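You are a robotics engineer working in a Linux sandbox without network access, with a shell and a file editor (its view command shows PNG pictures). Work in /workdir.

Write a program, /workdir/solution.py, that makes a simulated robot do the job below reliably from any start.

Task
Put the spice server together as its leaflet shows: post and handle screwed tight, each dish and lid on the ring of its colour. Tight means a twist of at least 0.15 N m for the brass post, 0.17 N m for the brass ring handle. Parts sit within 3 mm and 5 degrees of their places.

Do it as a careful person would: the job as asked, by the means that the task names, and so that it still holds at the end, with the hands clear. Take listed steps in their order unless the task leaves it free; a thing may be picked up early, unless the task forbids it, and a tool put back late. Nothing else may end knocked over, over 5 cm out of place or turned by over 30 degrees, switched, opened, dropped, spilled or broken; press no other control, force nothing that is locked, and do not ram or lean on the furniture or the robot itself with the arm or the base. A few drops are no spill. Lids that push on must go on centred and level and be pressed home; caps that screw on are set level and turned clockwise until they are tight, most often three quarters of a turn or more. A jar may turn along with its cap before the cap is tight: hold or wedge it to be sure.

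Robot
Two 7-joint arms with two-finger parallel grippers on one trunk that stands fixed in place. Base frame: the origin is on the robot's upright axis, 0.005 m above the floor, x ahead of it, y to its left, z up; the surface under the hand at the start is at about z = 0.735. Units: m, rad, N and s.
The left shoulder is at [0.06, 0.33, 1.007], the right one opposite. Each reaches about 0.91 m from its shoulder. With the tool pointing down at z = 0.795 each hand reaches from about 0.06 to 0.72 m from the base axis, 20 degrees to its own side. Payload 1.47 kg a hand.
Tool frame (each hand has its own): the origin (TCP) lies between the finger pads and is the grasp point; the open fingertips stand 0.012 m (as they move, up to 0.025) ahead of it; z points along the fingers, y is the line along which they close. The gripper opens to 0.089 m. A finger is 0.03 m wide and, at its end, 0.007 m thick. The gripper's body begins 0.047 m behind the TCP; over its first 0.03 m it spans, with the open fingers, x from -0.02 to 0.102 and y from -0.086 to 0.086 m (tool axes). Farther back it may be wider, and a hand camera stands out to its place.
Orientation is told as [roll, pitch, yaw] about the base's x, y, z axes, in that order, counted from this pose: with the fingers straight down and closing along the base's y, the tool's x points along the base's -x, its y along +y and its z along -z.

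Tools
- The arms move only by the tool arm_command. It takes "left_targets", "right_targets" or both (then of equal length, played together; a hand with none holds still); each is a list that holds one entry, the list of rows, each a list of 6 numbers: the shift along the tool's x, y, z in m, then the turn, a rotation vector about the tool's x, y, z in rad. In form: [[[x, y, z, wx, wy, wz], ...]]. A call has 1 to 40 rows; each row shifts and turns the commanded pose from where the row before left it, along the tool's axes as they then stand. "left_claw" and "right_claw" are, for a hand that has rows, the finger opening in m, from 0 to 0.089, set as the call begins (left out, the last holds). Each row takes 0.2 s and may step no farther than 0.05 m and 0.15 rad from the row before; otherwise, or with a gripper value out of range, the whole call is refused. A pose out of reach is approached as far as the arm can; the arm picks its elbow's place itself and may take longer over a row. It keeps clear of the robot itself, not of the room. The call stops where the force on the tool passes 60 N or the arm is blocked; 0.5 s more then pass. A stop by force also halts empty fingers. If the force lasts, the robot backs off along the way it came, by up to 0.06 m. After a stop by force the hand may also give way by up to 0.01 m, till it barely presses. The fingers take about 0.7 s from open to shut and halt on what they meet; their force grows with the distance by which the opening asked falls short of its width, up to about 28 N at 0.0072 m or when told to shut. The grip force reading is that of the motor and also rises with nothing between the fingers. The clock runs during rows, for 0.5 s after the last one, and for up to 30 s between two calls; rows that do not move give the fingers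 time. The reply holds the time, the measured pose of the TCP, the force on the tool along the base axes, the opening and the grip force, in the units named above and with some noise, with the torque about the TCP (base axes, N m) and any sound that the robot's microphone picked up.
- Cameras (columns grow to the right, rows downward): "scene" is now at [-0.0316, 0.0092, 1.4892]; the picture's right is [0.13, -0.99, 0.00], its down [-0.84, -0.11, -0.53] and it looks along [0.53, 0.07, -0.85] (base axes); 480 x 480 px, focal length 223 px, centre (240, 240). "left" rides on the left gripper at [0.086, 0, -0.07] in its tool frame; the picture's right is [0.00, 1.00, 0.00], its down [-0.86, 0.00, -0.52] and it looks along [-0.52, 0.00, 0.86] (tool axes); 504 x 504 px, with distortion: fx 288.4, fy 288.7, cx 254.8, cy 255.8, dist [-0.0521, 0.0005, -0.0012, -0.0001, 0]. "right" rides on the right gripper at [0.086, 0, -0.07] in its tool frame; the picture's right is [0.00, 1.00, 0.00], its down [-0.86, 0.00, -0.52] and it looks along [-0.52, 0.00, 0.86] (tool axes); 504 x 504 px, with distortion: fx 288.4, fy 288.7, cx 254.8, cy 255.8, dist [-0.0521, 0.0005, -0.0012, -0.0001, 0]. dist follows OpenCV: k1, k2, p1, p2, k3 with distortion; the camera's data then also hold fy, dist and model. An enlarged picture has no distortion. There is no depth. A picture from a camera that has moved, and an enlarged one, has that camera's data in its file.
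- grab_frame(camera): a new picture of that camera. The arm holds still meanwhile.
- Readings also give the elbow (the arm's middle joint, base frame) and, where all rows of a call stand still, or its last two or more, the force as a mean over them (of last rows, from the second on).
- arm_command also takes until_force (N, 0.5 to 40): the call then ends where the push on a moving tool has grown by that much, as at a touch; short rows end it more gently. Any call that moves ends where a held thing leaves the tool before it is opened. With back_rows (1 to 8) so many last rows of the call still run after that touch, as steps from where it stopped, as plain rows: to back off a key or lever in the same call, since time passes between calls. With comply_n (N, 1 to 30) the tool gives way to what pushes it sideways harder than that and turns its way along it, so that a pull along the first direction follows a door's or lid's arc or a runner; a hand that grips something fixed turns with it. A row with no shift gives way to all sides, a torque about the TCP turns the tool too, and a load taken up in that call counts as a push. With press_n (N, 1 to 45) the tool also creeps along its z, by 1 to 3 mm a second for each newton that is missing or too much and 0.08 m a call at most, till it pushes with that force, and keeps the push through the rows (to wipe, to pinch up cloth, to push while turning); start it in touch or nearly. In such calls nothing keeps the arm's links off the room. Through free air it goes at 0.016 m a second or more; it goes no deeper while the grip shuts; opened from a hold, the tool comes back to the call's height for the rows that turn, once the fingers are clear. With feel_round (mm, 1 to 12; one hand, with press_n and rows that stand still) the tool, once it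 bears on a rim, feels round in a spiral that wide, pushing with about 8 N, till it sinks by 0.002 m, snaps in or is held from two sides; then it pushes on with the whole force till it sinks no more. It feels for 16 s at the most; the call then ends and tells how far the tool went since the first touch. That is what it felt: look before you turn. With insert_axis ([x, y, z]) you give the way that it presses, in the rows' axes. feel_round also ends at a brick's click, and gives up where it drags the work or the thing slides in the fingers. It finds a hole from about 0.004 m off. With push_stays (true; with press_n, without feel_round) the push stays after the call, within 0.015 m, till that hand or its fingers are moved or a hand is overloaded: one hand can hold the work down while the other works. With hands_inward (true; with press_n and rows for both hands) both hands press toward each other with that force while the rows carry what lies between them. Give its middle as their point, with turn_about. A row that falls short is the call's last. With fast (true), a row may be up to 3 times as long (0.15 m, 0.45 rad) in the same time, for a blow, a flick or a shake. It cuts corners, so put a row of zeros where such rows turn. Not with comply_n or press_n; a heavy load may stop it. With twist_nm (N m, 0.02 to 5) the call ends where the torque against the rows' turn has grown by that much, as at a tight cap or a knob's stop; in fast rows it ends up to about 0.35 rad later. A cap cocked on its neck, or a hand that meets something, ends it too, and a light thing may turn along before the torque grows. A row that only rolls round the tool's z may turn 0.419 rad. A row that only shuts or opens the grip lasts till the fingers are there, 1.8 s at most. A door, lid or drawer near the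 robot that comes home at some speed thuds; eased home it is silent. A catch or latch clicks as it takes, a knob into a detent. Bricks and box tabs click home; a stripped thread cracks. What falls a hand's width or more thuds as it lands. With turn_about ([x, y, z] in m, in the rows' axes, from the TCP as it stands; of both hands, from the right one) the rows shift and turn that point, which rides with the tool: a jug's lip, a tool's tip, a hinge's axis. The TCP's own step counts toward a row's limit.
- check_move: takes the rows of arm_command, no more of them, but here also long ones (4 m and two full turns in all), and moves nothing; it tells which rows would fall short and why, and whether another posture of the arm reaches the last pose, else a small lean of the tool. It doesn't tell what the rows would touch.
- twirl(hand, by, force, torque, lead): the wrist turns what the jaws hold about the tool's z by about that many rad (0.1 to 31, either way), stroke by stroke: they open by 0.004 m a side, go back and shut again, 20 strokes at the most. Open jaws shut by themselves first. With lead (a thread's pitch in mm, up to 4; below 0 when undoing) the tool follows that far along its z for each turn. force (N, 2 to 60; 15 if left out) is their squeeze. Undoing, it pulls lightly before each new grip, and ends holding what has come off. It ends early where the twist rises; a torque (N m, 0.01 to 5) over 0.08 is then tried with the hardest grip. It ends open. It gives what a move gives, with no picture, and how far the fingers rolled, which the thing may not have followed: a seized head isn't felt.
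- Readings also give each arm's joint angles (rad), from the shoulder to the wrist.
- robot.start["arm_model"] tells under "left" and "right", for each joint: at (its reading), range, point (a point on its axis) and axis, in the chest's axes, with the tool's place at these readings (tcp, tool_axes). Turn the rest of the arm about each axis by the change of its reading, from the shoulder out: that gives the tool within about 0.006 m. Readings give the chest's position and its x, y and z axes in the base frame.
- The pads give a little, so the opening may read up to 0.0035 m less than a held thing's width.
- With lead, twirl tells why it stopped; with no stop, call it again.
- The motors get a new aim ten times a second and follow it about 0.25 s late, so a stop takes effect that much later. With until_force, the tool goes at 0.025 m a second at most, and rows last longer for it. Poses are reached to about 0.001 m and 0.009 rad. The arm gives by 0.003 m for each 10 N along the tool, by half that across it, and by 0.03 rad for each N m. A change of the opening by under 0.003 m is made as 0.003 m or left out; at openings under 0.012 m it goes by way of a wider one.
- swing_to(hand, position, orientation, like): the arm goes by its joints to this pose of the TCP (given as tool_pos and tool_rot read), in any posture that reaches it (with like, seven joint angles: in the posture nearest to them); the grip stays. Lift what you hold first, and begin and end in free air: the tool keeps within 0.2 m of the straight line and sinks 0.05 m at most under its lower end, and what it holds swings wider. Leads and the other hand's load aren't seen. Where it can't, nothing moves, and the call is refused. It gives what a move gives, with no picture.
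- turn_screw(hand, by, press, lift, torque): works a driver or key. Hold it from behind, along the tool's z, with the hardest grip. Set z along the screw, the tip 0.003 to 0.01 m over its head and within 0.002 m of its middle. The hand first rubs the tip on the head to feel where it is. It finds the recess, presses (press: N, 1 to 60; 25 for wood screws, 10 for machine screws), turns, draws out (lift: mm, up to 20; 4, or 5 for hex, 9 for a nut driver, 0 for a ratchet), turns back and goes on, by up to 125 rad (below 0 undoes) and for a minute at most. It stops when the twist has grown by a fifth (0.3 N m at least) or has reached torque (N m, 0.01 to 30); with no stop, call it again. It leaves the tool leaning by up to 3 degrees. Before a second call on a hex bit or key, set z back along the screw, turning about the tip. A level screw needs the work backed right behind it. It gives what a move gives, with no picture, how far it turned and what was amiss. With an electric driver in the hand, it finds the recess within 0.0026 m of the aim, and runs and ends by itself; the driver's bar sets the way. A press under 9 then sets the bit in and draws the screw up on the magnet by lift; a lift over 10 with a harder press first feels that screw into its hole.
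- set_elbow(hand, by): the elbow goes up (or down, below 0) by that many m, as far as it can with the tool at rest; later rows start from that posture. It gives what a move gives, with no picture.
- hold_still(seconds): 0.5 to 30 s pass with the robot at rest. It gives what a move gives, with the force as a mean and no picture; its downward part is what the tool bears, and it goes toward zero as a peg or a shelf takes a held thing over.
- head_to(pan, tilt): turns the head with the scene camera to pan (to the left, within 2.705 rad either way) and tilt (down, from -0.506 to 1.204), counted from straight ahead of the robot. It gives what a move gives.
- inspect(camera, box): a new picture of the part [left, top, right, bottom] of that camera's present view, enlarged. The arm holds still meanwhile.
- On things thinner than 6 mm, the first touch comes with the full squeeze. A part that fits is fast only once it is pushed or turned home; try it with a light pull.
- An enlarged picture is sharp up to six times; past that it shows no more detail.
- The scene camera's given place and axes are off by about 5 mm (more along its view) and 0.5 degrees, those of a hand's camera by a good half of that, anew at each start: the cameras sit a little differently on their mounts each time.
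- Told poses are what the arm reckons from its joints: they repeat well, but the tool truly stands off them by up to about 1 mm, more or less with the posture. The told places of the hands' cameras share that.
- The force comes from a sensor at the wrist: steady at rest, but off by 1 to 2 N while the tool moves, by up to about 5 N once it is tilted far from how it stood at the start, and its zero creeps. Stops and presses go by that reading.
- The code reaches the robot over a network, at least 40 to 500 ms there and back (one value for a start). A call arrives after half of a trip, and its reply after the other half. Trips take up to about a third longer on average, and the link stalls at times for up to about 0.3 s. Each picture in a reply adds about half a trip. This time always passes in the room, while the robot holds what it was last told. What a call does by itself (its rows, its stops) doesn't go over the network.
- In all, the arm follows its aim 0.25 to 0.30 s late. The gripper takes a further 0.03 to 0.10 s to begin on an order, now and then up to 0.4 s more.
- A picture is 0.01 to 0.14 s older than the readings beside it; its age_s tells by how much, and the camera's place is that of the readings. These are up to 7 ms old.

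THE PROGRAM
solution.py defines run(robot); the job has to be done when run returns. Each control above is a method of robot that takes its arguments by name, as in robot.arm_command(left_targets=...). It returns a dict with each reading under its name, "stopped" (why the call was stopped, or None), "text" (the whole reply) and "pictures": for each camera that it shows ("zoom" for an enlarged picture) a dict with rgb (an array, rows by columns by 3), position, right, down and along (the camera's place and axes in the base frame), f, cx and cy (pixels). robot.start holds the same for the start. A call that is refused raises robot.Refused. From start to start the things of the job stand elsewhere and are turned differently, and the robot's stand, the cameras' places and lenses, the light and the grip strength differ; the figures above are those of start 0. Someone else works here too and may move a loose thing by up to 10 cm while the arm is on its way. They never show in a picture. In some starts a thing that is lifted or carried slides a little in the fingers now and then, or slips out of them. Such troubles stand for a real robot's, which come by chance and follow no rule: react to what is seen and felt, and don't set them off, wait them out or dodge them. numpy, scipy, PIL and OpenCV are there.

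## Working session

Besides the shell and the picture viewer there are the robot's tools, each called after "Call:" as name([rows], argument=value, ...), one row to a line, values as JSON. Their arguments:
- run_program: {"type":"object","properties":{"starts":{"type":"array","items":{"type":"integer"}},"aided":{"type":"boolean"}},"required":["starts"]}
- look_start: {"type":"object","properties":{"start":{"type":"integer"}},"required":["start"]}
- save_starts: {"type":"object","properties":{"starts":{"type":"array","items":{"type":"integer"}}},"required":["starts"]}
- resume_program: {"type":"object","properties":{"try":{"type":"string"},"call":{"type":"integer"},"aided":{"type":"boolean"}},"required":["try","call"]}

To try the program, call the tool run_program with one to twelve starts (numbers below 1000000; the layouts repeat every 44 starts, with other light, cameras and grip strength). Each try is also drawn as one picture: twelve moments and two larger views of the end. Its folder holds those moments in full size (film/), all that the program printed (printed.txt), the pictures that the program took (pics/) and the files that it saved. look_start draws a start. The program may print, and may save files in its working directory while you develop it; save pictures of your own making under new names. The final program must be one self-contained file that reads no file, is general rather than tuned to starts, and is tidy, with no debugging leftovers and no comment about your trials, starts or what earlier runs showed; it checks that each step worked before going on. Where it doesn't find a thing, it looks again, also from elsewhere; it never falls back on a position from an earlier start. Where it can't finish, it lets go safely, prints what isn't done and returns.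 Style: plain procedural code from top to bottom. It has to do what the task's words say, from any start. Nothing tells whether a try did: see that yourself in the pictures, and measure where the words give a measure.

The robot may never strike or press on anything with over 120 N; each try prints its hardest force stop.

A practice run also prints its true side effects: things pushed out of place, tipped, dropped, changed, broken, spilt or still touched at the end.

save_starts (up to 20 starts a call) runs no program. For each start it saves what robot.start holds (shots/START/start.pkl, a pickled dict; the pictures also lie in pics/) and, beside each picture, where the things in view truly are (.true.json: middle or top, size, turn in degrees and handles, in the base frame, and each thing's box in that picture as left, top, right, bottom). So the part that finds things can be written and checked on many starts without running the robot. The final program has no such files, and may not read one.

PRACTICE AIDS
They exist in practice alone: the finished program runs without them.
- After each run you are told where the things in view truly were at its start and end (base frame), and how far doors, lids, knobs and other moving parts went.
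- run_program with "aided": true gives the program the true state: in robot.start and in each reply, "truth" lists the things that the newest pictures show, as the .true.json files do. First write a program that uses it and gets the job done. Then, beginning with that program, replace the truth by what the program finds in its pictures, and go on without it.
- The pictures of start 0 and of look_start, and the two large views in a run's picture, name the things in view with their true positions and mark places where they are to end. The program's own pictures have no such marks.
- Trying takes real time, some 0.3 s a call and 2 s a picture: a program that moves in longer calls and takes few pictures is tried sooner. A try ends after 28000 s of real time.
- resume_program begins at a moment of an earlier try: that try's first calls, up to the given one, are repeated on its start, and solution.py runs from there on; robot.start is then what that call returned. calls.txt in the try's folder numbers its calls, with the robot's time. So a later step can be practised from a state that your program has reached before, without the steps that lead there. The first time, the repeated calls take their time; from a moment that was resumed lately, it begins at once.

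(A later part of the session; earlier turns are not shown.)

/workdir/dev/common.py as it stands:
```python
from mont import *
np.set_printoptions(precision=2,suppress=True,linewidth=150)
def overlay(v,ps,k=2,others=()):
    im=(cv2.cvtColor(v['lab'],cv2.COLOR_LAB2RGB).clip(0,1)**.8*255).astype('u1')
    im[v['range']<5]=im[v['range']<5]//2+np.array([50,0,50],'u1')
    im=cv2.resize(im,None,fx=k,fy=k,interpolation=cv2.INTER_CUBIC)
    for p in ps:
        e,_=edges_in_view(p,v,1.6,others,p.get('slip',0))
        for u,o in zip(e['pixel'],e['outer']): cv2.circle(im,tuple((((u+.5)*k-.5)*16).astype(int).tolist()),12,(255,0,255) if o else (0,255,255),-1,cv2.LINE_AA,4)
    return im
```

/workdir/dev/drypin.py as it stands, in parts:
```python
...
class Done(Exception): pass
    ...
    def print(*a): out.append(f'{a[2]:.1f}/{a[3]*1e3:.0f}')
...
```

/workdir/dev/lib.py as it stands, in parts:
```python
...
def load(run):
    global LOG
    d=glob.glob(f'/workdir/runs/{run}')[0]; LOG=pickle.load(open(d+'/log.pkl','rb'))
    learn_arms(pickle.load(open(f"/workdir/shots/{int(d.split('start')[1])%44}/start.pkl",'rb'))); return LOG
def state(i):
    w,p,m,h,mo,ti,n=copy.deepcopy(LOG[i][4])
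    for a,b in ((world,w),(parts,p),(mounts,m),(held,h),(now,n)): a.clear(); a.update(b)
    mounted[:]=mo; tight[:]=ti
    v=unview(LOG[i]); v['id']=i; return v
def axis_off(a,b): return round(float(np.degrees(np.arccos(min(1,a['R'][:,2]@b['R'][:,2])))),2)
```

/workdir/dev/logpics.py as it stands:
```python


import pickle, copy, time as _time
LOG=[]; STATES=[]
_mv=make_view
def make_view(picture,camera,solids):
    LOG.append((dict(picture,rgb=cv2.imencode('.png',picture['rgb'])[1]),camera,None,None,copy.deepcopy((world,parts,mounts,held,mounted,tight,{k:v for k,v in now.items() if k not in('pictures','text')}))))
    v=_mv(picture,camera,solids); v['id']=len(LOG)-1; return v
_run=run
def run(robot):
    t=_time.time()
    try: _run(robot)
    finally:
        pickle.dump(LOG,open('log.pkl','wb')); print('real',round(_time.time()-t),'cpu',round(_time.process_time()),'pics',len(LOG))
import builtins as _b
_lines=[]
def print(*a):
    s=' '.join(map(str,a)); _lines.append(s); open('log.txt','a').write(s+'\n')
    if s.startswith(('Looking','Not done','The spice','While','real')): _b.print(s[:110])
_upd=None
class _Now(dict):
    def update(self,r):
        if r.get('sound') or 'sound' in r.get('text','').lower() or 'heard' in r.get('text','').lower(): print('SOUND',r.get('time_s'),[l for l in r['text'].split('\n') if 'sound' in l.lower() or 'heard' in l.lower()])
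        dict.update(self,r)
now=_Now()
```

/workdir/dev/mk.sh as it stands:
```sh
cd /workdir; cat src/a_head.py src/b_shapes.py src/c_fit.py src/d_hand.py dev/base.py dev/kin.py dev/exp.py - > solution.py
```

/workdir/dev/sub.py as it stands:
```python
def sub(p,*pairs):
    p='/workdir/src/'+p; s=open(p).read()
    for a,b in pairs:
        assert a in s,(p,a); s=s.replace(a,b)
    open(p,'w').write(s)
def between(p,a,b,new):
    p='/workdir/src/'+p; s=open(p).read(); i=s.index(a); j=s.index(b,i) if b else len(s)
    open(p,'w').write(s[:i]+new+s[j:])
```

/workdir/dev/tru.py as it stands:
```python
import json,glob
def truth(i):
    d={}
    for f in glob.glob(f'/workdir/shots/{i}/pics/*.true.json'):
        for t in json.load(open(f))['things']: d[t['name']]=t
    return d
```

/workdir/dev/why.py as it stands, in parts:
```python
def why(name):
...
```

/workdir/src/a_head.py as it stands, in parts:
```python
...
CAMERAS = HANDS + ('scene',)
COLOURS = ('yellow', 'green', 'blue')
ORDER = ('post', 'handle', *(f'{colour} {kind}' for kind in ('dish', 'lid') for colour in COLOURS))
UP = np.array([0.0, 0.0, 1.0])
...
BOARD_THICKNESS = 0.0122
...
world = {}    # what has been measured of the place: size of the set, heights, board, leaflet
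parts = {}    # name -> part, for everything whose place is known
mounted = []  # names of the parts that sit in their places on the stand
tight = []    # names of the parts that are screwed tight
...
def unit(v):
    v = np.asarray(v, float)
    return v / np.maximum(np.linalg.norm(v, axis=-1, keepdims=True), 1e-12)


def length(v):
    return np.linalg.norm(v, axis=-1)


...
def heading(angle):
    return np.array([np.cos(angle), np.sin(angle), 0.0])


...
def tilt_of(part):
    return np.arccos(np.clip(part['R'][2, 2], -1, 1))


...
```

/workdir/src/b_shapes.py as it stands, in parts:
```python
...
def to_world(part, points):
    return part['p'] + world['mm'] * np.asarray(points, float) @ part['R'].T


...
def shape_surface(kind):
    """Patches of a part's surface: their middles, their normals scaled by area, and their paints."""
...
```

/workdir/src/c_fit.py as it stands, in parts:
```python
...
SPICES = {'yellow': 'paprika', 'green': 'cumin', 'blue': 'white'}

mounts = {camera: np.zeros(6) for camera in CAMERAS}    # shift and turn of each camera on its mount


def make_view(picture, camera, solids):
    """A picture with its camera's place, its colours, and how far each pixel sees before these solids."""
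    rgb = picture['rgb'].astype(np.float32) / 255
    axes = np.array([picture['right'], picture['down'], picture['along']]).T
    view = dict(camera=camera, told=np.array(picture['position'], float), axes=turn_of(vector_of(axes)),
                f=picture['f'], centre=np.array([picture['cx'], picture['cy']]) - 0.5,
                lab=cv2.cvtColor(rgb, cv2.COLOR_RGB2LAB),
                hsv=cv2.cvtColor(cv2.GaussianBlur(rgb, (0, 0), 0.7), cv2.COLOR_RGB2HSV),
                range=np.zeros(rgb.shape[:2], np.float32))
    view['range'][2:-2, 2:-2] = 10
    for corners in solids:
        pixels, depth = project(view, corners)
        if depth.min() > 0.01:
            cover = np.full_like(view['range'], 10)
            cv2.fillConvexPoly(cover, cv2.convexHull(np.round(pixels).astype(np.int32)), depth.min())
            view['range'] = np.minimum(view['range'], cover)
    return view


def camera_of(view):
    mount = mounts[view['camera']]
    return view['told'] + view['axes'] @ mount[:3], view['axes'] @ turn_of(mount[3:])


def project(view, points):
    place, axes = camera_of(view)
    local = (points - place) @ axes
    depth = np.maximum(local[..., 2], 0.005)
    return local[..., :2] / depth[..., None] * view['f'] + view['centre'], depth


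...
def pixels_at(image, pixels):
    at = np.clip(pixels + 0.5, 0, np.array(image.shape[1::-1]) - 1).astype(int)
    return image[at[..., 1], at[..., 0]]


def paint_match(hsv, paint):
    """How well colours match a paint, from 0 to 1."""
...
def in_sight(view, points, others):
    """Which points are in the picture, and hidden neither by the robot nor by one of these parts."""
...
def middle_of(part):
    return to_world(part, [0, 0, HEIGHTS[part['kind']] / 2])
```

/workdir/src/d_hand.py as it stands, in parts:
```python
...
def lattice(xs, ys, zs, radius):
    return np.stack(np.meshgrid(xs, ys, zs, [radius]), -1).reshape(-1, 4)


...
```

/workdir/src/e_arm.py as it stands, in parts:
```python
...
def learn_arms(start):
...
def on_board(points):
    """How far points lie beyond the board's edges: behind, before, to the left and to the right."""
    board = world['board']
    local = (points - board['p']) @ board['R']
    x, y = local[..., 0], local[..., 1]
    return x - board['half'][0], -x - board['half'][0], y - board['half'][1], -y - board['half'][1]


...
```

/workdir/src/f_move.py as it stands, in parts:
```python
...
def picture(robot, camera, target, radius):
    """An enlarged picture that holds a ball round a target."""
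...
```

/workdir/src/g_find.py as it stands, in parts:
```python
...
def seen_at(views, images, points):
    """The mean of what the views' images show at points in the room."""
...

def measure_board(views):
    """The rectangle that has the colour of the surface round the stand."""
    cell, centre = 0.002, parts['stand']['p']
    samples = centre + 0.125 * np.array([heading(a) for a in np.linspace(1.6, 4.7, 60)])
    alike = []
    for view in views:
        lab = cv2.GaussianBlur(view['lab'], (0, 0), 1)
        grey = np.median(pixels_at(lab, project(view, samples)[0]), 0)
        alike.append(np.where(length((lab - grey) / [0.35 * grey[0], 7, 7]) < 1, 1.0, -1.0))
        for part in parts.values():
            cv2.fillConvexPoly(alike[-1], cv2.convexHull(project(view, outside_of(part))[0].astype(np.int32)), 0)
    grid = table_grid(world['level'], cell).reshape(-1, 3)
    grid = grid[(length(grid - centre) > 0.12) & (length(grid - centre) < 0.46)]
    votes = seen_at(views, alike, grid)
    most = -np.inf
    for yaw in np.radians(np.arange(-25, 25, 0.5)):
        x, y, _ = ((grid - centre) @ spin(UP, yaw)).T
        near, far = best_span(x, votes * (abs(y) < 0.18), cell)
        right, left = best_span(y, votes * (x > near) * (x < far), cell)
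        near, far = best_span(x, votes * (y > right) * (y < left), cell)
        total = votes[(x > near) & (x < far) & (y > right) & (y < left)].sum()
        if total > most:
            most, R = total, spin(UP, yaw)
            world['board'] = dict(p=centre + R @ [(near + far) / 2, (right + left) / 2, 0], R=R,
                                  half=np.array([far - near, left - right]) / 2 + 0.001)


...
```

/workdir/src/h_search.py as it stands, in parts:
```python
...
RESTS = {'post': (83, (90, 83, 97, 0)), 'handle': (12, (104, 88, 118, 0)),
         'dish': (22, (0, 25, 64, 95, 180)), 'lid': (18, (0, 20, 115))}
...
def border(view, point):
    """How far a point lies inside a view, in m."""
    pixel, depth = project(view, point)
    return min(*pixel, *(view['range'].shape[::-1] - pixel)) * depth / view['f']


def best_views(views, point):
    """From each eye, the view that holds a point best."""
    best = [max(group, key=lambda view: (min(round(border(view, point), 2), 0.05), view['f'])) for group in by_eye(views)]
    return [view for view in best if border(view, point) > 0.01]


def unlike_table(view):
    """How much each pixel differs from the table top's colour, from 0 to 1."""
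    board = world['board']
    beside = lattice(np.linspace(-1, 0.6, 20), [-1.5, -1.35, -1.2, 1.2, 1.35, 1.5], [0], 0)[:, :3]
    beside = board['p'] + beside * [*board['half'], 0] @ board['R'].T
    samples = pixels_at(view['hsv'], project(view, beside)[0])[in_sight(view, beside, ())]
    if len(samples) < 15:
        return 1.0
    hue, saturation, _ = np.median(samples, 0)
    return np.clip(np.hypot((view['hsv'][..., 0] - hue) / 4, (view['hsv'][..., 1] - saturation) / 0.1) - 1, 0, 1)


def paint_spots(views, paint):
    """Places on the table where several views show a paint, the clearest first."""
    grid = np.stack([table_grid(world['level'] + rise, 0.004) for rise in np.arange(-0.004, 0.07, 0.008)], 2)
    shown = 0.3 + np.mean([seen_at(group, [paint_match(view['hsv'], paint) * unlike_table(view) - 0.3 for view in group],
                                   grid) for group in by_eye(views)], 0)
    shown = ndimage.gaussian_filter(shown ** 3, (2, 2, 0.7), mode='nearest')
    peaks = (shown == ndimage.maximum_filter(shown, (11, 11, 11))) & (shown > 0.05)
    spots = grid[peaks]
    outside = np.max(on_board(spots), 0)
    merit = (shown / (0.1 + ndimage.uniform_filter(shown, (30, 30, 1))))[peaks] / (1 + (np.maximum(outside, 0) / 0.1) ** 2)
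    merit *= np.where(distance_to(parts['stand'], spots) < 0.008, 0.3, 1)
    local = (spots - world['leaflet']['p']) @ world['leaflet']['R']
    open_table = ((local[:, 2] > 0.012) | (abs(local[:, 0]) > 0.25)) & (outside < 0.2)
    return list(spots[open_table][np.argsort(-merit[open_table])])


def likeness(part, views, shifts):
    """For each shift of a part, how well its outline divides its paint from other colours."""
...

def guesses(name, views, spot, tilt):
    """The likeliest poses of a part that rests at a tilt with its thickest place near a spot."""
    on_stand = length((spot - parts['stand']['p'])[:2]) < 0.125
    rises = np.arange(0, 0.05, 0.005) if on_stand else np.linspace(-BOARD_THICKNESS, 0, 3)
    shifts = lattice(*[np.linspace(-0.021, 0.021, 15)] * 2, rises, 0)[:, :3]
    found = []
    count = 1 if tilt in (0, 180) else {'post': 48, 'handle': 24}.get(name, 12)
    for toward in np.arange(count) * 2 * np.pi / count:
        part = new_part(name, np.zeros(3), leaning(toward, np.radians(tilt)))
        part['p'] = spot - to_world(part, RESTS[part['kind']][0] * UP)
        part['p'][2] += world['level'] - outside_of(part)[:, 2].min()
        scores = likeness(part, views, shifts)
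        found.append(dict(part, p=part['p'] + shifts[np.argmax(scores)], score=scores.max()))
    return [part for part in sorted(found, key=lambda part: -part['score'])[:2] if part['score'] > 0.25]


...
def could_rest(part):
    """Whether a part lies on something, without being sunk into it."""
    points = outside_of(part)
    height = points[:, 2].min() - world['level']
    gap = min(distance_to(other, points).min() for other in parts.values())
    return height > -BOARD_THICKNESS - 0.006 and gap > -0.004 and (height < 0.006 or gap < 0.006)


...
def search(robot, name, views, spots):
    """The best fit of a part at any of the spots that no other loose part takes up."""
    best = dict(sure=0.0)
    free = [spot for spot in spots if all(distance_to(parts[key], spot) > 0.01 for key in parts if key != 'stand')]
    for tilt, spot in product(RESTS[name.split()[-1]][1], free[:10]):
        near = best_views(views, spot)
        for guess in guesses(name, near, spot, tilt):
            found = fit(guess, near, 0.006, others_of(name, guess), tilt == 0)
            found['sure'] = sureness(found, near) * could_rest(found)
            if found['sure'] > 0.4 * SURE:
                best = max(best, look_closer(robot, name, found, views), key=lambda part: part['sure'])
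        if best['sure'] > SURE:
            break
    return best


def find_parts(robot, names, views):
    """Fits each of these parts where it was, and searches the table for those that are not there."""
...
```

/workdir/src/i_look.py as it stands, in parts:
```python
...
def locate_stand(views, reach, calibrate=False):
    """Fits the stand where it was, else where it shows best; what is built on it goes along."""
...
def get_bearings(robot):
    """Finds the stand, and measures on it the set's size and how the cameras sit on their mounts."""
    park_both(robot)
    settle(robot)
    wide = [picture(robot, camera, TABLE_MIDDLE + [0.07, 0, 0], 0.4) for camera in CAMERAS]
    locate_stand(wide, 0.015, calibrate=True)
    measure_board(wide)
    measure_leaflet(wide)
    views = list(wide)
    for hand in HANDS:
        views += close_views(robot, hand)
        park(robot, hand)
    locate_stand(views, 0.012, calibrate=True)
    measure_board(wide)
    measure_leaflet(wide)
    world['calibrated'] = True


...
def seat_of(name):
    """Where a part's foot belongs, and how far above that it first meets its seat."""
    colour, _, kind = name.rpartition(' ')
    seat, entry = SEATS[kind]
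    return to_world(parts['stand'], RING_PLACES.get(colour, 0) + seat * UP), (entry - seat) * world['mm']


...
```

```bash
cd /workdir && sed -n '/not in the fingers/,$p' runs/029_start231/log.txt | grep closer | head -8 | tr -s ' '; cat dev/show.py; python3 dev/show.py 029_start231 3 330 50 51 52 53 54 55
```

```text
 closer post [706. 105. 792.] 90 0.21 0.19 0.37 0.35 0.54 2.82 True 58
 closer post [652. 120. 795.] 99 0.25 0.27 0.36 0.36 0.75 2.88 False 58
 closer post [651. 119. 796.] 96 0.25 0.25 0.35 0.35 0.76 2.94 True 58
 closer post [810. 405. 764.] 94 0.25 0.27 0.37 0.37 0.91 2.71 True 64
 closer post [653. 121. 794.] 94 0.23 0.24 0.33 0.32 0.79 6.46 True 68
 closer post [657. 123. 794.] 95 0.24 0.24 0.35 0.35 0.76 6.38 True 68
 closer post [652. 121. 795.] 98 0.23 0.23 0.3 0.31 0.77 6.57 True 68
 closer post [657. 123. 794.] 95 0.23 0.24 0.35 0.35 0.76 6.37 True 68
exec(open('/workdir/dev/lib.py').read())
# usage: show.py run cols size id...   (overlay uses the state logged at the next picture group if id ends with +)
load(sys.argv[1]); ims=[]
for a in sys.argv[4:]:
    i=int(a.rstrip('+r')); v=state(i)
    ps=list(parts.values())+[part_in(h) for h in held]
    if a.endswith('r'): v['range'][:]=10; ims.append(overlay(v,[],2)); continue
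    ps=[p for p in ps if border(v,middle_of(p))>-.1]
    im=overlay(v,[],2)
    for p in ps:
        e,_=edges_in_view(p,v,1.6,[o for o in ps if o is not p])
        for u,o in zip(e['pixel'],e['outer']): cv2.circle(im,tuple((((u+.5)*2-.5)*16).astype(int).tolist()),20,(255,0,255) if o else (0,255,255),-1,cv2.LINE_AA,4)
    cv2.putText(im,f"{i} {v['camera']}",(10,40),0,1.3,(255,255,255),3); ims.append(im)
mont(ims,'/tmp/m.png',int(sys.argv[2]),int(sys.argv[3]))
```

View /tmp/m.png

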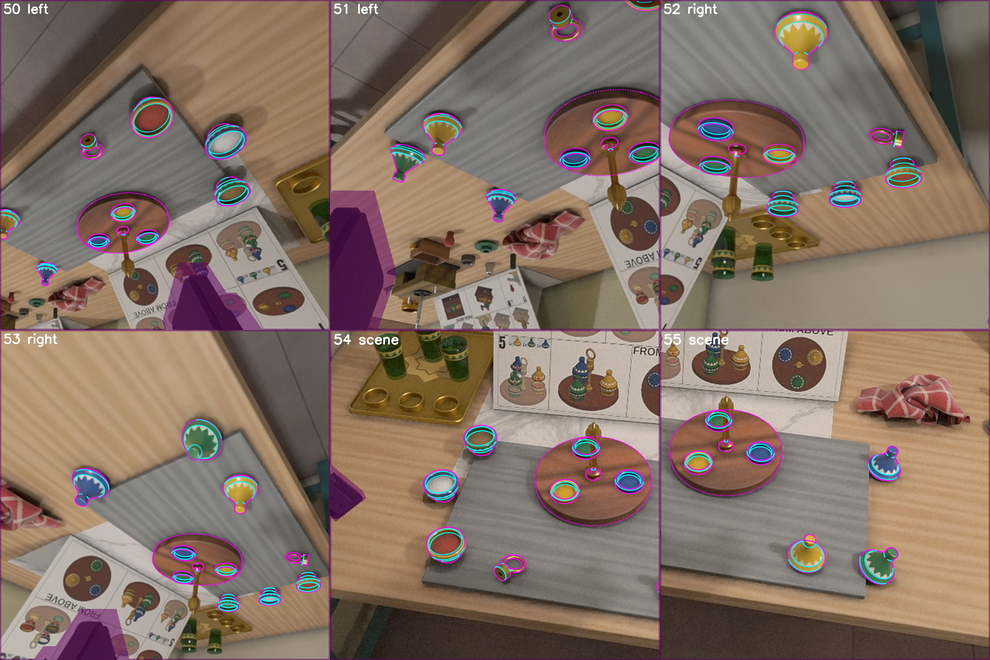

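```bash
cd /workdir && grep -E "^survey|Looking|closer blue dish" runs/029_start247/log.txt | tr -s ' ' | cut -c1-120 | head -40
```

```text
survey 162.5 ss:0.00 bl:0.36 gd:0.58 gl:0.71 yd:0.56 yl:0.73 hh:0.85 pp:0.72
survey 455.4 ss:0.00 bl:0.51 gd:0.55 gl:0.67 yd:0.53 yl:0.75 hh:0.68 pp:[ 0.1 -0.1 0.2]0.2
survey 739.5 ss:0.00 gd:0.56 gl:0.67 yd:0.52 yl:0.61 bl:0.32 pp:[-0.1 -0. 0. ]0.0 hh:[-0.1 0.2 -0.4]0.5
Looking again: the yellow dish is not where it was.
survey 845.4 ss:0.00 gd:0.58 gl:0.65 yl:0.74 bl:0.37 yd:0.50 pp:[-0.1 -0. 0. ]0.0 hh:[-0.1 0.2 -0.4]0.5
survey 962.8 ss:0.00 gl:0.57 yl:0.73 bl:0.44 yd:0.48 pp:[-0.1 -0. 0. ]0.0 hh:[-0.1 0.2 -0.4]0.5 gd:[-0.5 0.1 -0.1]0.2
Looking again: the blue dish is not to be seen.
survey 1016.2 ss:0.00 gl:0.65 yl:0.75 bl:0.41 yd:0.54 pp:[-0.1 -0. 0. ]0.0 hh:[-0.1 0.2 -0.4]0.5 gd:[-0.5 0.4 0.2]0.2
survey 1128.7 ss:0.00 gl:0.69 yl:0.67 bl:0.32 pp:[-0.1 -0. 0. ]0.0 hh:[-0.1 0.2 -0.4]0.5 yd:[0. 0.3 0. ]0.2 gd:[-0.7 0.3
Looking again: the blue dish is not to be seen.
survey 1221.8 ss:0.00 gl:0.73 yl:0.66 bl:0.38 pp:[-0.1 -0. 0. ]0.0 hh:[-0.1 0.2 -0.4]0.5 yd:[-0.3 0.7 0.4]0.1 gd:[-0.6 0
Looking again: the blue dish is not to be seen.
survey 1266.5 ss:0.00 gl:0.66 yl:0.69 bl:0.33 pp:[-0.1 -0. 0. ]0.0 hh:[-0.1 0.2 -0.4]0.5 yd:[0.1 0.4 0.1]0.2 gd:[-0.3 0.
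Looking again: the blue dish is not to be seen.
survey 1351.9 ss:0.00 gl:0.66 yl:0.72 bl:0.37 pp:[-0.1 -0. 0. ]0.0 hh:[-0.1 0.2 -0.4]0.5 yd:[-0.5 0.4 0.4]0.2 gd:[-0.6 0
Looking again: the blue dish is not to be seen.
survey 1407.7 ss:0.00 gl:0.70 yl:0.70 bl:0.41 pp:[-0.1 -0. 0. ]0.0 hh:[-0.1 0.2 -0.4]0.5 yd:[-0.1 0.6 -0.1]0.1 gd:[-0.5 
Looking again: the blue dish is not to be seen.
survey 1457.6 ss:0.00 gl:0.64 yl:0.69 bl:0.35 pp:[-0.1 -0. 0. ]0.0 hh:[-0.1 0.2 -0.4]0.5 yd:[-0.2 0.4 0.3]0.1 gd:[-0.6 0
Looking again: the blue dish is not to be seen.
survey 1509.9 ss:0.00 gl:0.65 yl:0.66 bl:0.31 pp:[-0.1 -0. 0. ]0.0 hh:[-0.1 0.2 -0.4]0.5 yd:[-0.3 0.7 0.2]0.2 gd:[-0.7 0
Looking again: the blue dish is not to be seen.
survey 1600.0 ss:0.00 gl:0.60 yl:0.69 bl:0.35 pp:[-0.1 -0. 0. ]0.0 hh:[-0.1 0.2 -0.4]0.5 yd:[-0.4 0.6 0.3]0.1 gd:[-0.2 1
```

```bash
cd /workdir && cat > /tmp/a.py <<'EOF'
exec(open('/workdir/dev/lib.py').read())
load('029_start247')
vs=[state(i) for i in range(11,17)]
c=np.array([.376,.269,.761])
near=best_views(vs,c)
ims=[]
for v in near:
    px=project(v,c)[0]; r=int(.06*v['f']/project(v,c)[1]); u,w=px.astype(int)
    rgb=cv2.cvtColor(v['lab'],cv2.COLOR_LAB2BGR)
    ims.append((rgb[max(w-r,0):w+r,max(u-r,0):u+r]*255).astype(np.uint8))
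    m=paint_match(v['hsv'],'blue')
    ims.append(cv2.cvtColor((m[max(w-r,0):w+r,max(u-r,0):u+r]*255).astype(np.uint8),cv2.COLOR_GRAY2BGR))
    h=v['hsv'][max(w-r,0):w+r,max(u-r,0):u+r].reshape(-1,3); k=abs(h[:,0]-230)<50
    print(v['camera'],r,k.sum(),np.percentile(h[k],[25,50,75,95],axis=0).round(2).tolist())
    s=parts['stand']['p'] + 0.125 * np.array([heading(a) for a in np.linspace(1.6, 4.7, 60)])
    print(' board',np.median(pixels_at(rgb,project(v,s)[0]),0)[::-1].round(3))
cv2.imwrite('/tmp/m.png',np.hstack([cv2.resize(i,(170,170)) for i in ims]))
print(np.round(paint_spots(vs,'blue'),3))
EOF
python3 /tmp/a.py
```

```text
left 62 500 [[200.02, 0.08, 0.23], [207.09, 0.12, 0.3], [212.23, 0.17, 0.33], [214.89, 0.23, 0.37]]
 board [0.38 0.39 0.33]
right 52 771 [[207.63, 0.16, 0.15], [213.67, 0.24, 0.19], [216.76, 0.32, 0.24], [222.37, 0.44, 0.31]]
 board [0.38 0.39 0.34]
scene 54 711 [[213.26, 0.15, 0.18], [216.25, 0.27, 0.22], [217.94, 0.36, 0.25], [220.72, 0.44, 0.29]]
 board [0.38 0.38 0.33]
[[ 0.5  -0.24  0.76]
 [ 0.5   0.09  0.77]]
```

View /tmp/m.png

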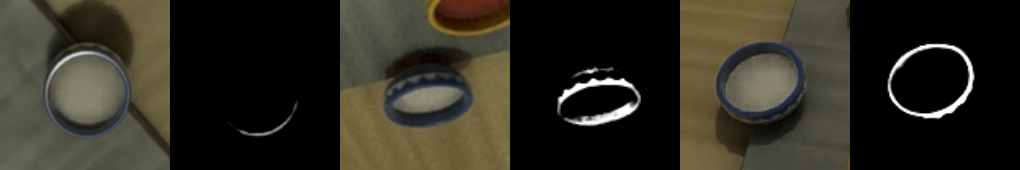

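```bash
cd /workdir && du -sh runs; df -h . | tail -1; cat > dev/mksurv.py <<'EOF'
# extracts the first survey (6 views + state after it) of each logged start into dev/surv/START.pkl
exec(open('/workdir/dev/lib.py').read())
import os
os.makedirs('/workdir/dev/surv',exist_ok=True)
for d in sorted(glob.glob('/workdir/runs/0[2-9]*/log.pkl'))[::-1]:
    run=d.split('/')[-2]; s=run.split('start')[1]
    if int(run[:3])<23 or os.path.exists(f'/workdir/dev/surv/{s}.pkl'): continue
    load(run)
    k=[i for i,e in enumerate(LOG) if e[4][0].get('calibrated')]
    j=[i for i,e in enumerate(LOG) if e[4][0].get('surveyed')]
    if not j: continue
    pickle.dump(LOG[:j[0]+1],open(f'/workdir/dev/surv/{s}.pkl','wb')); print(run,k[0],j[0],end='; ')
EOF
python3 dev/mksurv.py; cat >> dev/lib.py <<'EOF'
def surv(s):
    """first survey of a start: (6 views, all survey views, parts found)"""
    global LOG
    LOG=pickle.load(open(f'/workdir/dev/surv/{s}.pkl','rb')); learn_arms(pickle.load(open(f"/workdir/shots/{int(s)%44}/start.pkl",'rb')))
    k=[i for i,e in enumerate(LOG) if e[4][0].get('calibrated')][0]
    found=copy.deepcopy(LOG[-1][4][1]); al=[state(i) for i in range(k,len(LOG)-1)]; state(k+6)
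    return al[:6],al,found
SURV=sorted(int(f.split('/')[-1][:-4]) for f in glob.glob('/workdir/dev/surv/*.pkl'))
EOF
cat > /tmp/a.py <<'EOF'
exec(open('/workdir/dev/lib.py').read())
D=[]
for s in SURV:
    vs,al,found=surv(s)
    for cam in CAMERAS:
        acc={}
        for v in vs:
            if v['camera']!=cam: continue
            rgb=cv2.cvtColor(v['lab'],cv2.COLOR_LAB2RGB)
            sm=found['stand']['p'] + 0.125 * np.array([heading(a) for a in np.linspace(1.6, 4.7, 60)])
            acc.setdefault('board',[]).append(pixels_at(rgb,project(v,sm)[0])[in_sight(v,sm,())])
            pt=lattice(np.linspace(-0.14, 0.14, 57), np.linspace(0.01, 0.13, 25), [0], 0)[:, :3]@world['leaflet']['R'].T+world['leaflet']['p']
            acc.setdefault('paper',[]).append(pixels_at(rgb,project(v,pt)[0])[in_sight(v,pt,())])
            for n,p in found.items():
                point,area,paint=shape_surface(p['kind']); point,area=to_world(p,point),area@p['R'].T
                ok=(np.sum(unit(area)*unit(camera_of(v)[0]-point),1)>.4)&in_sight(v,point,list(found.values()))
                for pa in np.unique(paint):
                    key={'glaze':p.get('colour'),'spice':SPICES.get(p.get('colour'))}.get(pa,pa if n!='stand' or pa=='cedar' else 'r'+pa)
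                    acc.setdefault(key,[]).append(pixels_at(rgb,project(v,point[ok&(paint==pa)])[0]))
        D.append((s,cam,{k:np.median(np.vstack(a),0) for k,a in acc.items() if len(np.vstack(a))}))
pickle.dump(D,open('/tmp/D.pkl','wb'))
EOF
python3 /tmp/a.py; cat > /tmp/b.py <<'EOF'
import pickle,numpy as np,cv2
np.set_printoptions(precision=2,suppress=True,linewidth=150)
D=pickle.load(open('/tmp/D.pkl','rb'))
for k in ('board','paper'):
    a=np.array([d[k]/d[k].mean() for _,_,d in D if k in d]); print(k,a.mean(0),a.std(0),a.min(0),a.max(0),np.percentile([d[k].mean() for _,_,d in D if k in d],[0,50,100]))
B=np.mean([d['board']/d['board'].mean() for _,_,d in D],0)
for k in ('yellow','green','blue','brass','cedar','clay','paprika','cumin','white'):
    for ref in (None,'board','paper'):
        a=np.array([d[k]/(1 if ref is None else d[ref]/d[ref].mean())*(B if ref else 1) for _,_,d in D if k in d and 'paper' in d],np.float32)
        h=cv2.cvtColor(a[None],cv2.COLOR_RGB2HSV)[0]; h[:,0]=(h[:,0]+60)%360-60
        print(k,ref,np.percentile(h[:,0],[0,10,50,90,100]).round(0),np.percentile(h[:,1],[0,10,50,90,100]))
EOF
python3 /tmp/b.py
```

```text
4.4G	runs
/dev/vda        252G  6.0G   76G   8% /
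029_start263 11 41; 029_start260 11 41; 029_start257 11 44; 029_start256 11 47; 029_start253 11 41; 029_start250 11 44; 029_start247 11 45; 029_start245 11 44; 029_start235 11 41; 029_start231 11 44; 029_start229 11 45; 026_start249 11 41; 026_start240 11 41; 026_start234 11 50; 026_start223 11 41; 025_start238 11 41; 025_start232 11 44; 025_start227 11 44; 025_start225 11 41; 024_start222 11 17; 024_start220 11 17; Traceback (most recent call last):
  File "/workdir/dev/mksurv.py", line 12, in <module>
    pickle.dump(LOG[:j[0]+1],open(f'/workdir/dev/surv/{s}.pkl','wb')); print(run,k[0],j[0],end='; ')
                                                                                 ~^^^
IndexError: list index out of range
Traceback (most recent call last):
  File "/tmp/a.py", line 4, in <module>
    vs,al,found=surv(s)
                ~~~~^^^
  File "<string>", line 33, in surv
IndexError: list index out of range
Traceback (most recent call last):
  File "/tmp/b.py", line 3, in <module>
    D=pickle.load(open('/tmp/D.pkl','rb'))
                  ~~~~^^^^^^^^^^^^^^^^^^^
FileNotFoundError: [Errno 2] No such file or directory: '/tmp/D.pkl'
```

```bash
cd /workdir && rm dev/surv/17.pkl; sed -i 's/<23 or/<24 or/' dev/mksurv.py; python3 /tmp/a.py; python3 /tmp/b.py
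```

```text
board [1.01 1.03 0.96] [0.04 0.03 0.04] [0.91 0.98 0.9 ] [1.1  1.08 1.05] [0.25 0.38 0.58]
paper [1.12 1.01 0.87] [0.08 0.03 0.08] [0.97 0.96 0.68] [1.33 1.07 0.99] [0.24 0.47 0.77]
yellow None [34. 38. 42. 47. 51.] [0.64 0.67 0.75 0.84 0.9 ]
yellow board [36. 39. 42. 46. 49.] [0.65 0.69 0.75 0.83 0.9 ]
yellow paper [40. 44. 48. 54. 75.] [0.48 0.57 0.71 0.81 0.9 ]
green None [104. 113. 124. 135. 138.] [0.32 0.37 0.43 0.5  0.56]
green board [109. 115. 124. 134. 140.] [0.33 0.37 0.41 0.5  0.55]
green paper [124. 128. 138. 156. 170.] [0.39 0.41 0.48 0.56 0.6 ]
blue None [207. 212. 220. 227. 231.] [0.31 0.4  0.49 0.55 0.61]
blue board [210. 214. 220. 225. 227.] [0.37 0.41 0.49 0.55 0.63]
blue paper [210. 215. 220. 223. 226.] [0.43 0.48 0.56 0.67 0.73]
brass None [31. 36. 40. 45. 48.] [0.58 0.69 0.76 0.82 0.9 ]
brass board [35. 37. 40. 43. 45.] [0.63 0.69 0.76 0.82 0.89]
brass paper [39. 43. 45. 51. 66.] [0.51 0.59 0.71 0.8  0.89]
cedar None [14. 15. 23. 27. 29.] [0.45 0.51 0.57 0.66 0.72]
cedar board [17. 19. 22. 26. 28.] [0.5  0.53 0.58 0.64 0.7 ]
cedar paper [-0. 18. 24. 28. 37.] [0.16 0.34 0.49 0.62 0.68]
clay None [  8.  19.  25.  36. 116.] [0.07 0.33 0.49 0.67 0.94]
clay board [14. 19. 25. 37. 72.] [0.11 0.33 0.5  0.65 0.94]
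clay paper [ -4.  21.  29.  67. 287.] [0.01 0.15 0.4  0.59 0.93]
paprika None [ 3.  5.  9. 15. 16.] [0.6  0.67 0.73 0.8  0.85]
paprika board [ 4.  6.  9. 15. 16.] [0.65 0.68 0.72 0.8  0.85]
paprika paper [-11.   2.   9.  17.  18.] [0.52 0.55 0.67 0.77 0.83]
cumin None [29. 32. 39. 47. 59.] [0.42 0.49 0.55 0.6  0.63]
cumin board [34. 35. 39. 47. 55.] [0.4  0.5  0.55 0.6  0.63]
cumin paper [39. 40. 48. 57. 90.] [0.22 0.3  0.45 0.54 0.56]
white None [-59.   8.  82. 168. 271.] [0.01 0.03 0.06 0.11 0.19]
white board [ 39.  43.  60. 164. 220.] [0.   0.02 0.05 0.08 0.11]
white paper [ 62. 123. 194. 215. 219.] [0.03 0.04 0.13 0.3  0.44]
```

```bash
cd /workdir && cat > /tmp/e.py <<'EOF'
exec(open('dev/sub.py').read())
sub('c_fit.py',
("""mounts = {camera: np.zeros(6) for camera in CAMERAS}    # shift and turn of each camera on its mount
""","""BOARD_TINT = np.array([1.01, 1.03, 0.96])    # the grey board's red, green and blue

mounts = {camera: np.zeros(6) for camera in CAMERAS}    # shift and turn of each camera on its mount
gains = {camera: np.ones(3) for camera in CAMERAS}      # its white balance
"""),
("    rgb = picture['rgb'].astype(np.float32) / 255\n","    rgb = np.minimum(picture['rgb'] * gains[camera] / 255, 1).astype(np.float32)\n"))
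sub('g_find.py',
('''def measure_board(views):
    """The rectangle that has the colour of the surface round the stand."""
    cell, centre = 0.002, parts['stand']['p']
    samples = centre + 0.125 * np.array([heading(a) for a in np.linspace(1.6, 4.7, 60)])
    alike = []
    for view in views:
        lab = cv2.GaussianBlur(view['lab'], (0, 0), 1)
        grey = np.median(pixels_at(lab, project(view, samples)[0]), 0)
''','''def board_colour(view):
    """The colour of the surface round the stand."""
    samples = parts['stand']['p'] + 0.125 * np.array([heading(a) for a in np.linspace(1.6, 4.7, 200)])
    return np.median(pixels_at(view['lab'], project(view, samples)[0]), 0)


def balance_colours(views):
    for view in views:
        rgb = cv2.cvtColor(board_colour(view)[None, None], cv2.COLOR_LAB2RGB)[0, 0]
        gains[view['camera']] *= np.clip(BOARD_TINT * rgb.mean() / rgb, 0.88, 1.12)


def measure_board(views):
    """The rectangle that has the board's colour."""
    cell, centre = 0.002, parts['stand']['p']
    alike = []
    for view in views:
        lab, grey = cv2.GaussianBlur(view['lab'], (0, 0), 1), board_colour(view)
'''))
sub('i_look.py',("""    locate_stand(wide, 0.015, calibrate=True)
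""","""    locate_stand(wide, 0.015, calibrate=True)
    balance_colours(wide)
"""))
sub('h_search.py',("(shown > 0.05)","(shown > 0.012)"))
EOF
python3 /tmp/e.py; python3 - <<'EOF'
import re
p='/workdir/dev/lib.py'; s=open(p).read()
s=s.replace("""    mounted[:]=mo; tight[:]=ti
""","""    mounted[:]=mo; tight[:]=ti
    if 'gains' in w: gains.update(w['gains'])
""").replace("""    found=copy.deepcopy(LOG[-1][4][1]);""","""    for g in gains.values(): g[:]=1
    if 'gains' not in LOG[-1][4][0]: w=[state(i) for i in range(3)]; state(k); balance_colours(w)
    found=copy.deepcopy(LOG[-1][4][1]);""")
open(p,'w').write(s)
p='/workdir/dev/logpics.py'; s=open(p).read()
s=s.replace("copy.deepcopy((world,","copy.deepcopy((dict(world,gains=gains),"); open(p,'w').write(s)
EOF
cat > /tmp/a.py <<'EOF'
exec(open('/workdir/dev/lib.py').read())
for s in SURV:
    vs,al,found=surv(s); out=[]
    sp={p:paint_spots(vs,p) for p in COLOURS+('brass','paprika')}
    for n in ORDER:
        c=middle_of(found[n]) if n in found else np.array([.376,.269,.761])
        if n=='post': c=to_world(found[n],83*UP)
        for pa in ['paprika','yellow'] if n=='yellow dish' else n.split()[:-1] or ['brass']:
            d=length((np.array(sp[pa])-c)[:,:2]); k=np.flatnonzero(d<.033)
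            out.append(f"{n[0]}{n.split()[-1][0]}:{k[0]}/{d[k[0]]*1e3:.0f}" if len(k) else n+' NONE')
    print(s,[len(v) for v in sp.values()],*out)
EOF
python3 /tmp/a.py
```

```text
220 [13064, 13359, 11272, 11572, 13765] pp:4/7 hh:2/24 yd:0/1 yd:4/25 gd:1/21 bd:2/21 yl:0/2 gl:0/2 bl:0/1
222 [14490, 14481, 14475, 14286, 14479] pp:4/3 hh:3/15 yd:0/4 yd:5/26 gd:1/24 bd:1/23 yl:0/2 gl:0/3 bl:0/2
223 [23641, 23797, 23792, 22558, 23795] pp:3/3 hh:1/13 yd:0/1 yd:5/21 gd:1/20 bd:1/24 yl:0/1 gl:0/1 bl:0/3
225 [16697, 15467, 18778, 11860, 18789] pp:1/1 hh:2/17 yd:0/2 yd:5/22 gd:1/17 bd:2/24 yl:0/1 gl:0/0 bl:0/3
227 [20279, 16821, 19445, 19423, 20277] pp:3/4 hh:1/14 yd:0/3 yd:4/22 gd:1/8 bd:1/27 yl:0/2 gl:0/1 bl:0/2
229 [9652, 11460, 11451, 8500, 11463] pp:2/1 hh:1/14 yd:0/2 yd:5/23 gd:1/17 bd:1/10 yl:0/2 gl:0/3 bl:0/1
231 [15477, 13173, 15466, 15069, 15475] pp:1/3 hh:2/16 yd:0/2 yd:4/24 gd:1/22 bd:1/20 yl:0/2 gl:0/4 bl:0/0
232 [20673, 19108, 22099, 19143, 22103] pp:0/1 hh:1/15 yd:0/5 yd:5/13 gd:1/19 bd:1/21 yl:3/1 gl:0/1 bl:0/2
234 [4760, 8359, 9104, 4165, 9105] post NONE hh:1/15 yd:0/2 yd:3/16 gd:1/24 bd:2/32 yl:0/2 gl:0/2 bl:0/1
235 [10553, 10117, 10544, 10558, 10555] pp:0/1 hh:2/14 yd:0/2 yellow dish NONE gd:2/17 bd:1/25 yl:0/1 gl:0/2 bl:0/2
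238 [14799, 15123, 17389, 14781, 17398] pp:3/6 hh:1/17 yd:0/2 yd:6/11 gd:2/24 bd:1/25 yl:4/3 gl:0/2 bl:0/7
240 [13117, 10384, 13096, 12178, 13100] pp:2/4 hh:1/18 yd:0/2 yd:6/17 gd:1/20 bd:1/27 yl:0/1 gl:0/3 bl:0/2
245 [18046, 17831, 16109, 18047, 18034] pp:2/2 hh:1/17 yd:0/1 yd:4/22 gd:1/22 bd:2/18 yl:0/1 gl:0/1 bl:0/2
247 [739, 721, 601, 742, 718] pp:3/6 hh:1/16 yd:0/1 yd:4/25 gd:1/9 bd:2/25 yl:0/3 gl:0/0 bl:0/3
249 [208, 194, 190, 209, 194] pp:3/3 hh:1/17 yd:0/3 yd:6/32 gd:1/25 bd:2/27 yl:0/2 gl:0/2 bl:0/1
250 [10647, 10736, 13026, 9302, 13041] pp:1/6 hh:0/19 yd:0/4 yd:4/9 gd:1/22 bd:2/29 yl:0/1 gl:0/3 bl:0/2
253 [9077, 9439, 9362, 9051, 9562] pp:1/2 hh:2/17 yd:0/3 yd:4/22 gd:1/13 bd:0/20 yl:0/2 gl:0/2 bl:1/5
256 [18493, 18487, 15737, 18241, 18488] pp:2/6 hh:3/16 yd:0/0 yd:5/16 gd:2/18 bd:2/24 yl:0/3 gl:1/1 bl:1/1
257 [15952, 14277, 16078, 12207, 17030] pp:1/3 hh:2/17 yd:0/6 yd:5/30 gd:1/21 bd:1/22 yl:0/2 gl:0/1 bl:0/3
260 [10331, 14008, 13371, 10285, 14568] pp:0/1 hh:2/13 yd:5/14 yd:2/15 gd:1/28 bd:1/29 yl:4/6 gl:0/1 bl:0/2
263 [20973, 22492, 21641, 18465, 22584] pp:4/3 hh:3/17 yd:0/1 yd:6/7 gd:1/23 bd:1/16 yl:0/1 gl:0/2 bl:0/1
```

```bash
cd /workdir && cat > /tmp/e.py <<'EOF'
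exec(open('dev/sub.py').read())
sub('h_search.py',
("shown = 0.3 + np.mean([seen_at(group, [paint_match(view['hsv'], paint) * unlike_table(view) - 0.3 for","shown = 0.2 + np.mean([seen_at(group, [paint_match(view['hsv'], paint) * unlike_table(view) - 0.2 for"),
("(height < 0.006 or gap < 0.006)","(height < 0.006 or gap < 0.009)"))
between('h_search.py','def guesses(','    for toward in np.arange(count)','''def guesses(name, views, spot, tilt):
    """The likeliest poses of a part that rests at a tilt with its thickest place near a spot."""
    rises = np.linspace(-BOARD_THICKNESS, 0, 3)
    if length((spot - parts['stand']['p'])[:2]) < 0.125:
        rises = np.append(np.arange(0, 0.04, 0.005), seat_of(name)[0][2] - world['level'] + np.array([0, 0.005]))
    shifts = lattice(*[0.003 * np.arange(-10, 11) if 'dish' in name else 0.003 * np.arange(-7, 8)] * 2, rises, 0)[:, :3]
    found = []
    count = 24 if name == 'handle' else 1 if tilt in (0, 180) else 48 if name == 'post' else 12
''')
sub('h_search.py',
('''    """The best fit of a part at any of the spots that no other loose part takes up."""''','''    """The best fit of a part in its seat, or at any of the spots that no other loose part takes up."""'''),
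("    for tilt, spot in product(RESTS[name.split()[-1]][1], free[:10]):\n","    for tilt, spot in [(0, seat_of(name)[0]), *product(RESTS[name.split()[-1]][1], free[:10])]:\n"))
EOF
python3 /tmp/e.py; cat > dev/tsearch.py <<'EOF'
# offline search on logged first surveys; zoomed pictures are taken from the log where there are some
exec(open('/workdir/dev/lib.py').read())
_p=print
def picture(robot,camera,target,radius):
    vs=[v for v in AL if v['camera']==camera and any(length(v['told']-w['told'])<.01 for w in AL[:6])]
    return max(vs,key=lambda view:(min(round(border(view,target),2),0.05),view['f']))
for s in sys.argv[1:] or SURV:
    vs,AL,found=surv(s); out=[]; t=time.time(); fal=[]
    for n in ORDER: parts.pop(n,None)
    def print(*a):
        if a[1] in found and length(a[2]/1e3-middle_of(found[a[1]]))>.004: fal.append((float(a[5]*a[10]),a[1]))
    find_parts(None,list(ORDER),list(vs))
    for n in ORDER:
        k=n[0]+n.split()[-1][0]
        if n not in parts: out.append(k+':NONE'); continue
        d=length(middle_of(parts[n])-middle_of(found[n]))*1e3 if n in found else -1; a=axis_off(parts[n],found[n]) if n in found else np.degrees(tilt_of(parts[n]))
        out.append(f"{k}:{parts[n]['sure']:.2f}"+(f"({d:.0f}mm {a:.0f})" if abs(d)>1.5 or a>3 or d<0 else ''))
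    _p(s,round(time.time()-t),*out,'false',max(fal,default=''),flush=True)
EOF
(OMP_NUM_THREADS=1 python3 dev/tsearch.py 220 222 223 225 227 229 231 232 234 235 238 > /tmp/o1 2>&1 &) ; OMP_NUM_THREADS=1 timeout 570 python3 dev/tsearch.py 247 240 245 249 250 253 256 257 260 263; cat /tmp/o1
```

```text
247 90 pp:0.83 hh:0.86 yd:0.67 gd:0.60 bd:0.44(-1mm 1) yl:0.82 gl:0.71 bl:0.50 false (0.44, 'post')
240 14 pp:0.80 hh:0.83 yd:0.67 gd:0.57 bd:0.61 yl:0.76 gl:0.68 bl:0.67 false 
245 23 pp:0.90 hh:0.67 yd:0.49 gd:0.61 bd:0.53 yl:0.75 gl:0.64 bl:0.67 false 
249 17 pp:0.79 hh:0.75 yd:0.52 gd:0.67 bd:0.49 yl:0.77 gl:0.73 bl:0.58 false 
250 161 pp:0.86 hh:0.71 yd:0.55 gd:0.48 bd:0.47 yl:0.76 gl:0.78 bl:0.52 false (0.37, 'blue dish')
253 38 pp:0.77(2mm 0) hh:0.89 yd:0.60 gd:0.49 bd:0.67 yl:0.77 gl:0.72 bl:0.60 false (0.32, 'handle')
256 28 pp:0.88 hh:0.84 yd:0.58 gd:0.64 bd:0.54 yl:0.79 gl:0.72 bl:0.64 false (0.25, 'handle')
257 23 pp:0.91 hh:0.91 yd:0.71 gd:0.67 bd:0.66 yl:0.78 gl:0.70 bl:0.52 false (0.33, 'handle')
260 50 pp:0.90 hh:0.94 yd:0.79 gd:0.68 bd:0.63 yl:0.78 gl:0.73 bl:0.67 false (0.33, 'handle')
263 41 pp:0.87 hh:0.92 yd:0.69 gd:0.68 bd:0.59 yl:0.76 gl:0.67 bl:0.66 false (0.29, 'handle')
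220 73 pp:0.79 hh:0.73 yd:0.65 gd:0.55 bd:0.46 yl:0.71 gl:0.60 bl:0.59 false (0.43, 'post')
222 48 pp:0.85 hh:0.63 yd:0.57 gd:0.51 bd:0.58 yl:0.67 gl:0.73 bl:0.58 false (0.42, 'post')
223 27 pp:0.84 hh:0.86 yd:0.66 gd:0.62 bd:0.63 yl:0.77 gl:0.74 bl:0.68 false (0.0, 'handle')
225 31 pp:0.80 hh:0.75 yd:0.61 gd:0.61 bd:0.53 yl:0.69 gl:0.69 bl:0.65 false (0.31, 'handle')
227 40 pp:0.81 hh:0.87 yd:0.74 gd:0.68 bd:0.64 yl:0.74 gl:0.67 bl:0.64 false (0.4, 'post')
229 29 pp:0.88 hh:0.91 yd:0.67 gd:0.69(2mm 0) bd:0.53(2mm 0) yl:0.80 gl:0.74 bl:0.68 false (0.0, 'yellow lid')
231 28 pp:0.81 hh:0.78 yd:0.64 gd:0.61 bd:0.49 yl:0.74 gl:0.68 bl:0.53 false (0.29, 'handle')
232 28 pp:0.92 hh:0.88 yd:0.68 gd:0.67 bd:0.68 yl:0.74 gl:0.65 bl:0.70 false (0.23, 'handle')
234 26 pp:0.66(7mm 0) hh:0.89 yd:0.62 gd:0.64 bd:0.55 yl:0.71 gl:0.62 bl:0.61 false (0.66, 'post')
235 25 pp:0.91 hh:0.66 yd:0.57 gd:0.59 bd:0.60 yl:0.71 gl:0.72 bl:0.59 false (0.23, 'handle')
238 33 pp:0.70 hh:0.78 yd:0.70 gd:0.62 bd:0.65 yl:0.64 gl:0.67 bl:0.48 false (0.21, 'blue lid')
```

```bash
cd /workdir && cat > /tmp/e.py <<'EOF'
exec(open('dev/sub.py').read())
sub('h_search.py',
('''from 0 to 1."""
    return np.sqrt(part['score'] * likeness(part, views, np.zeros((1, 3)))[0]) * part['coat'] * min(1, part['seen'] / 1.5)
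''','''from 0 to 1. Plain brass says less than a glaze does."""
    outline = np.sqrt(part['score'] * likeness(part, views, np.zeros((1, 3)))[0])
    return outline * part['coat'] * min(1, part['seen'] / 1.5) * (1 if part['colour'] else 0.82)
'''))
EOF
python3 /tmp/e.py; cat dev/why.py; cat > /tmp/a.py <<'EOF'
exec(open('/workdir/dev/why.py').read())
load('029_start253'); n=len(LOG); v=state(n-1); print(n)
print(world['board'], parts['blue lid']['p'], np.degrees(tilt_of(parts['blue lid'])), np.round(on_board(parts['blue lid']['p']),3), world['level'])
why('blue lid')
EOF
python3 /tmp/a.py | cut -c1-200 | head -30; python3 dev/show.py 029_start253 3 330 12 14 16
```

```text
def why(name):
    print(name, 'tilt',round(np.degrees(tilt_of(parts[name])),1),'low',round(1e3*(outside_of(parts[name])[:,2].min()-world['level']),1),np.round(parts[name]['p'],3),'stand',np.round(parts['stand']['p'],3),'mm',world['mm'])
    for (height,width,price),hand in product(WAISTS[parts[name]['kind']],HANDS):
        grips,hov,costs=grips_on(hand,name,height,width,0.014); out=[]
        for k in range(len(costs)):
            g=some_of(grips,k); c=g['p']+g['R'][:,2]*height*world['mm']
            out.append(f"{np.degrees(np.arctan2(g['R'][0,2],-g['R'][2,2])):.0f}({c[0]*1e3:.0f},{(fingertip(g['shut'])-c[2])*1e3:.0f}):{costs[k]:.1f}+{plan_placing(hand,g,parts[name]['R'],[(seat_of(name)[0],0,0)])[1].min():.1f}")
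        print(' ',height,hand,*out)Traceback (most recent call last):
  File "/tmp/a.py", line 2, in <module>
    load('029_start253'); n=len(LOG); v=state(n-1); print(n)
    ^^^^
NameError: name 'load' is not defined. Did you mean: 'float'?
```

View /tmp/m.png

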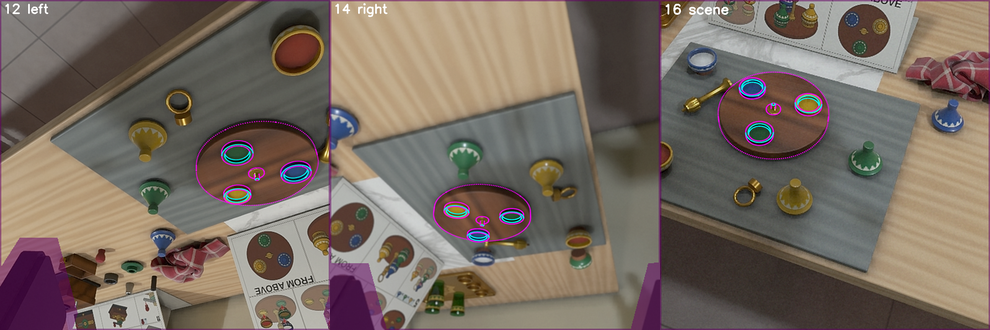

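```bash
cd /workdir && sed -i "1i exec(open('/workdir/dev/lib.py').read())" /tmp/a.py && cat >> /tmp/a.py <<'EOF'
print(world['leaflet'])
print((middle_of(parts['blue lid'])-world['leaflet']['p'])@world['leaflet']['R'])
T={}
for k in (132,88,44,0): T.update(truth(33+k))
print(T['spice server leaflet'])
EOF
python3 /tmp/a.py | cut -c1-300 | head -30
```

```text
333Traceback (most recent call last):
  File "/tmp/a.py", line 4, in <module>
    print(world['board'], parts['blue lid']['p'], np.degrees(tilt_of(parts['blue lid'])), np.round(on_board(parts['blue lid']['p']),3), world['level'])
                          ~~~~~^^^^^^^^^^^^
KeyError: 'blue lid'
```

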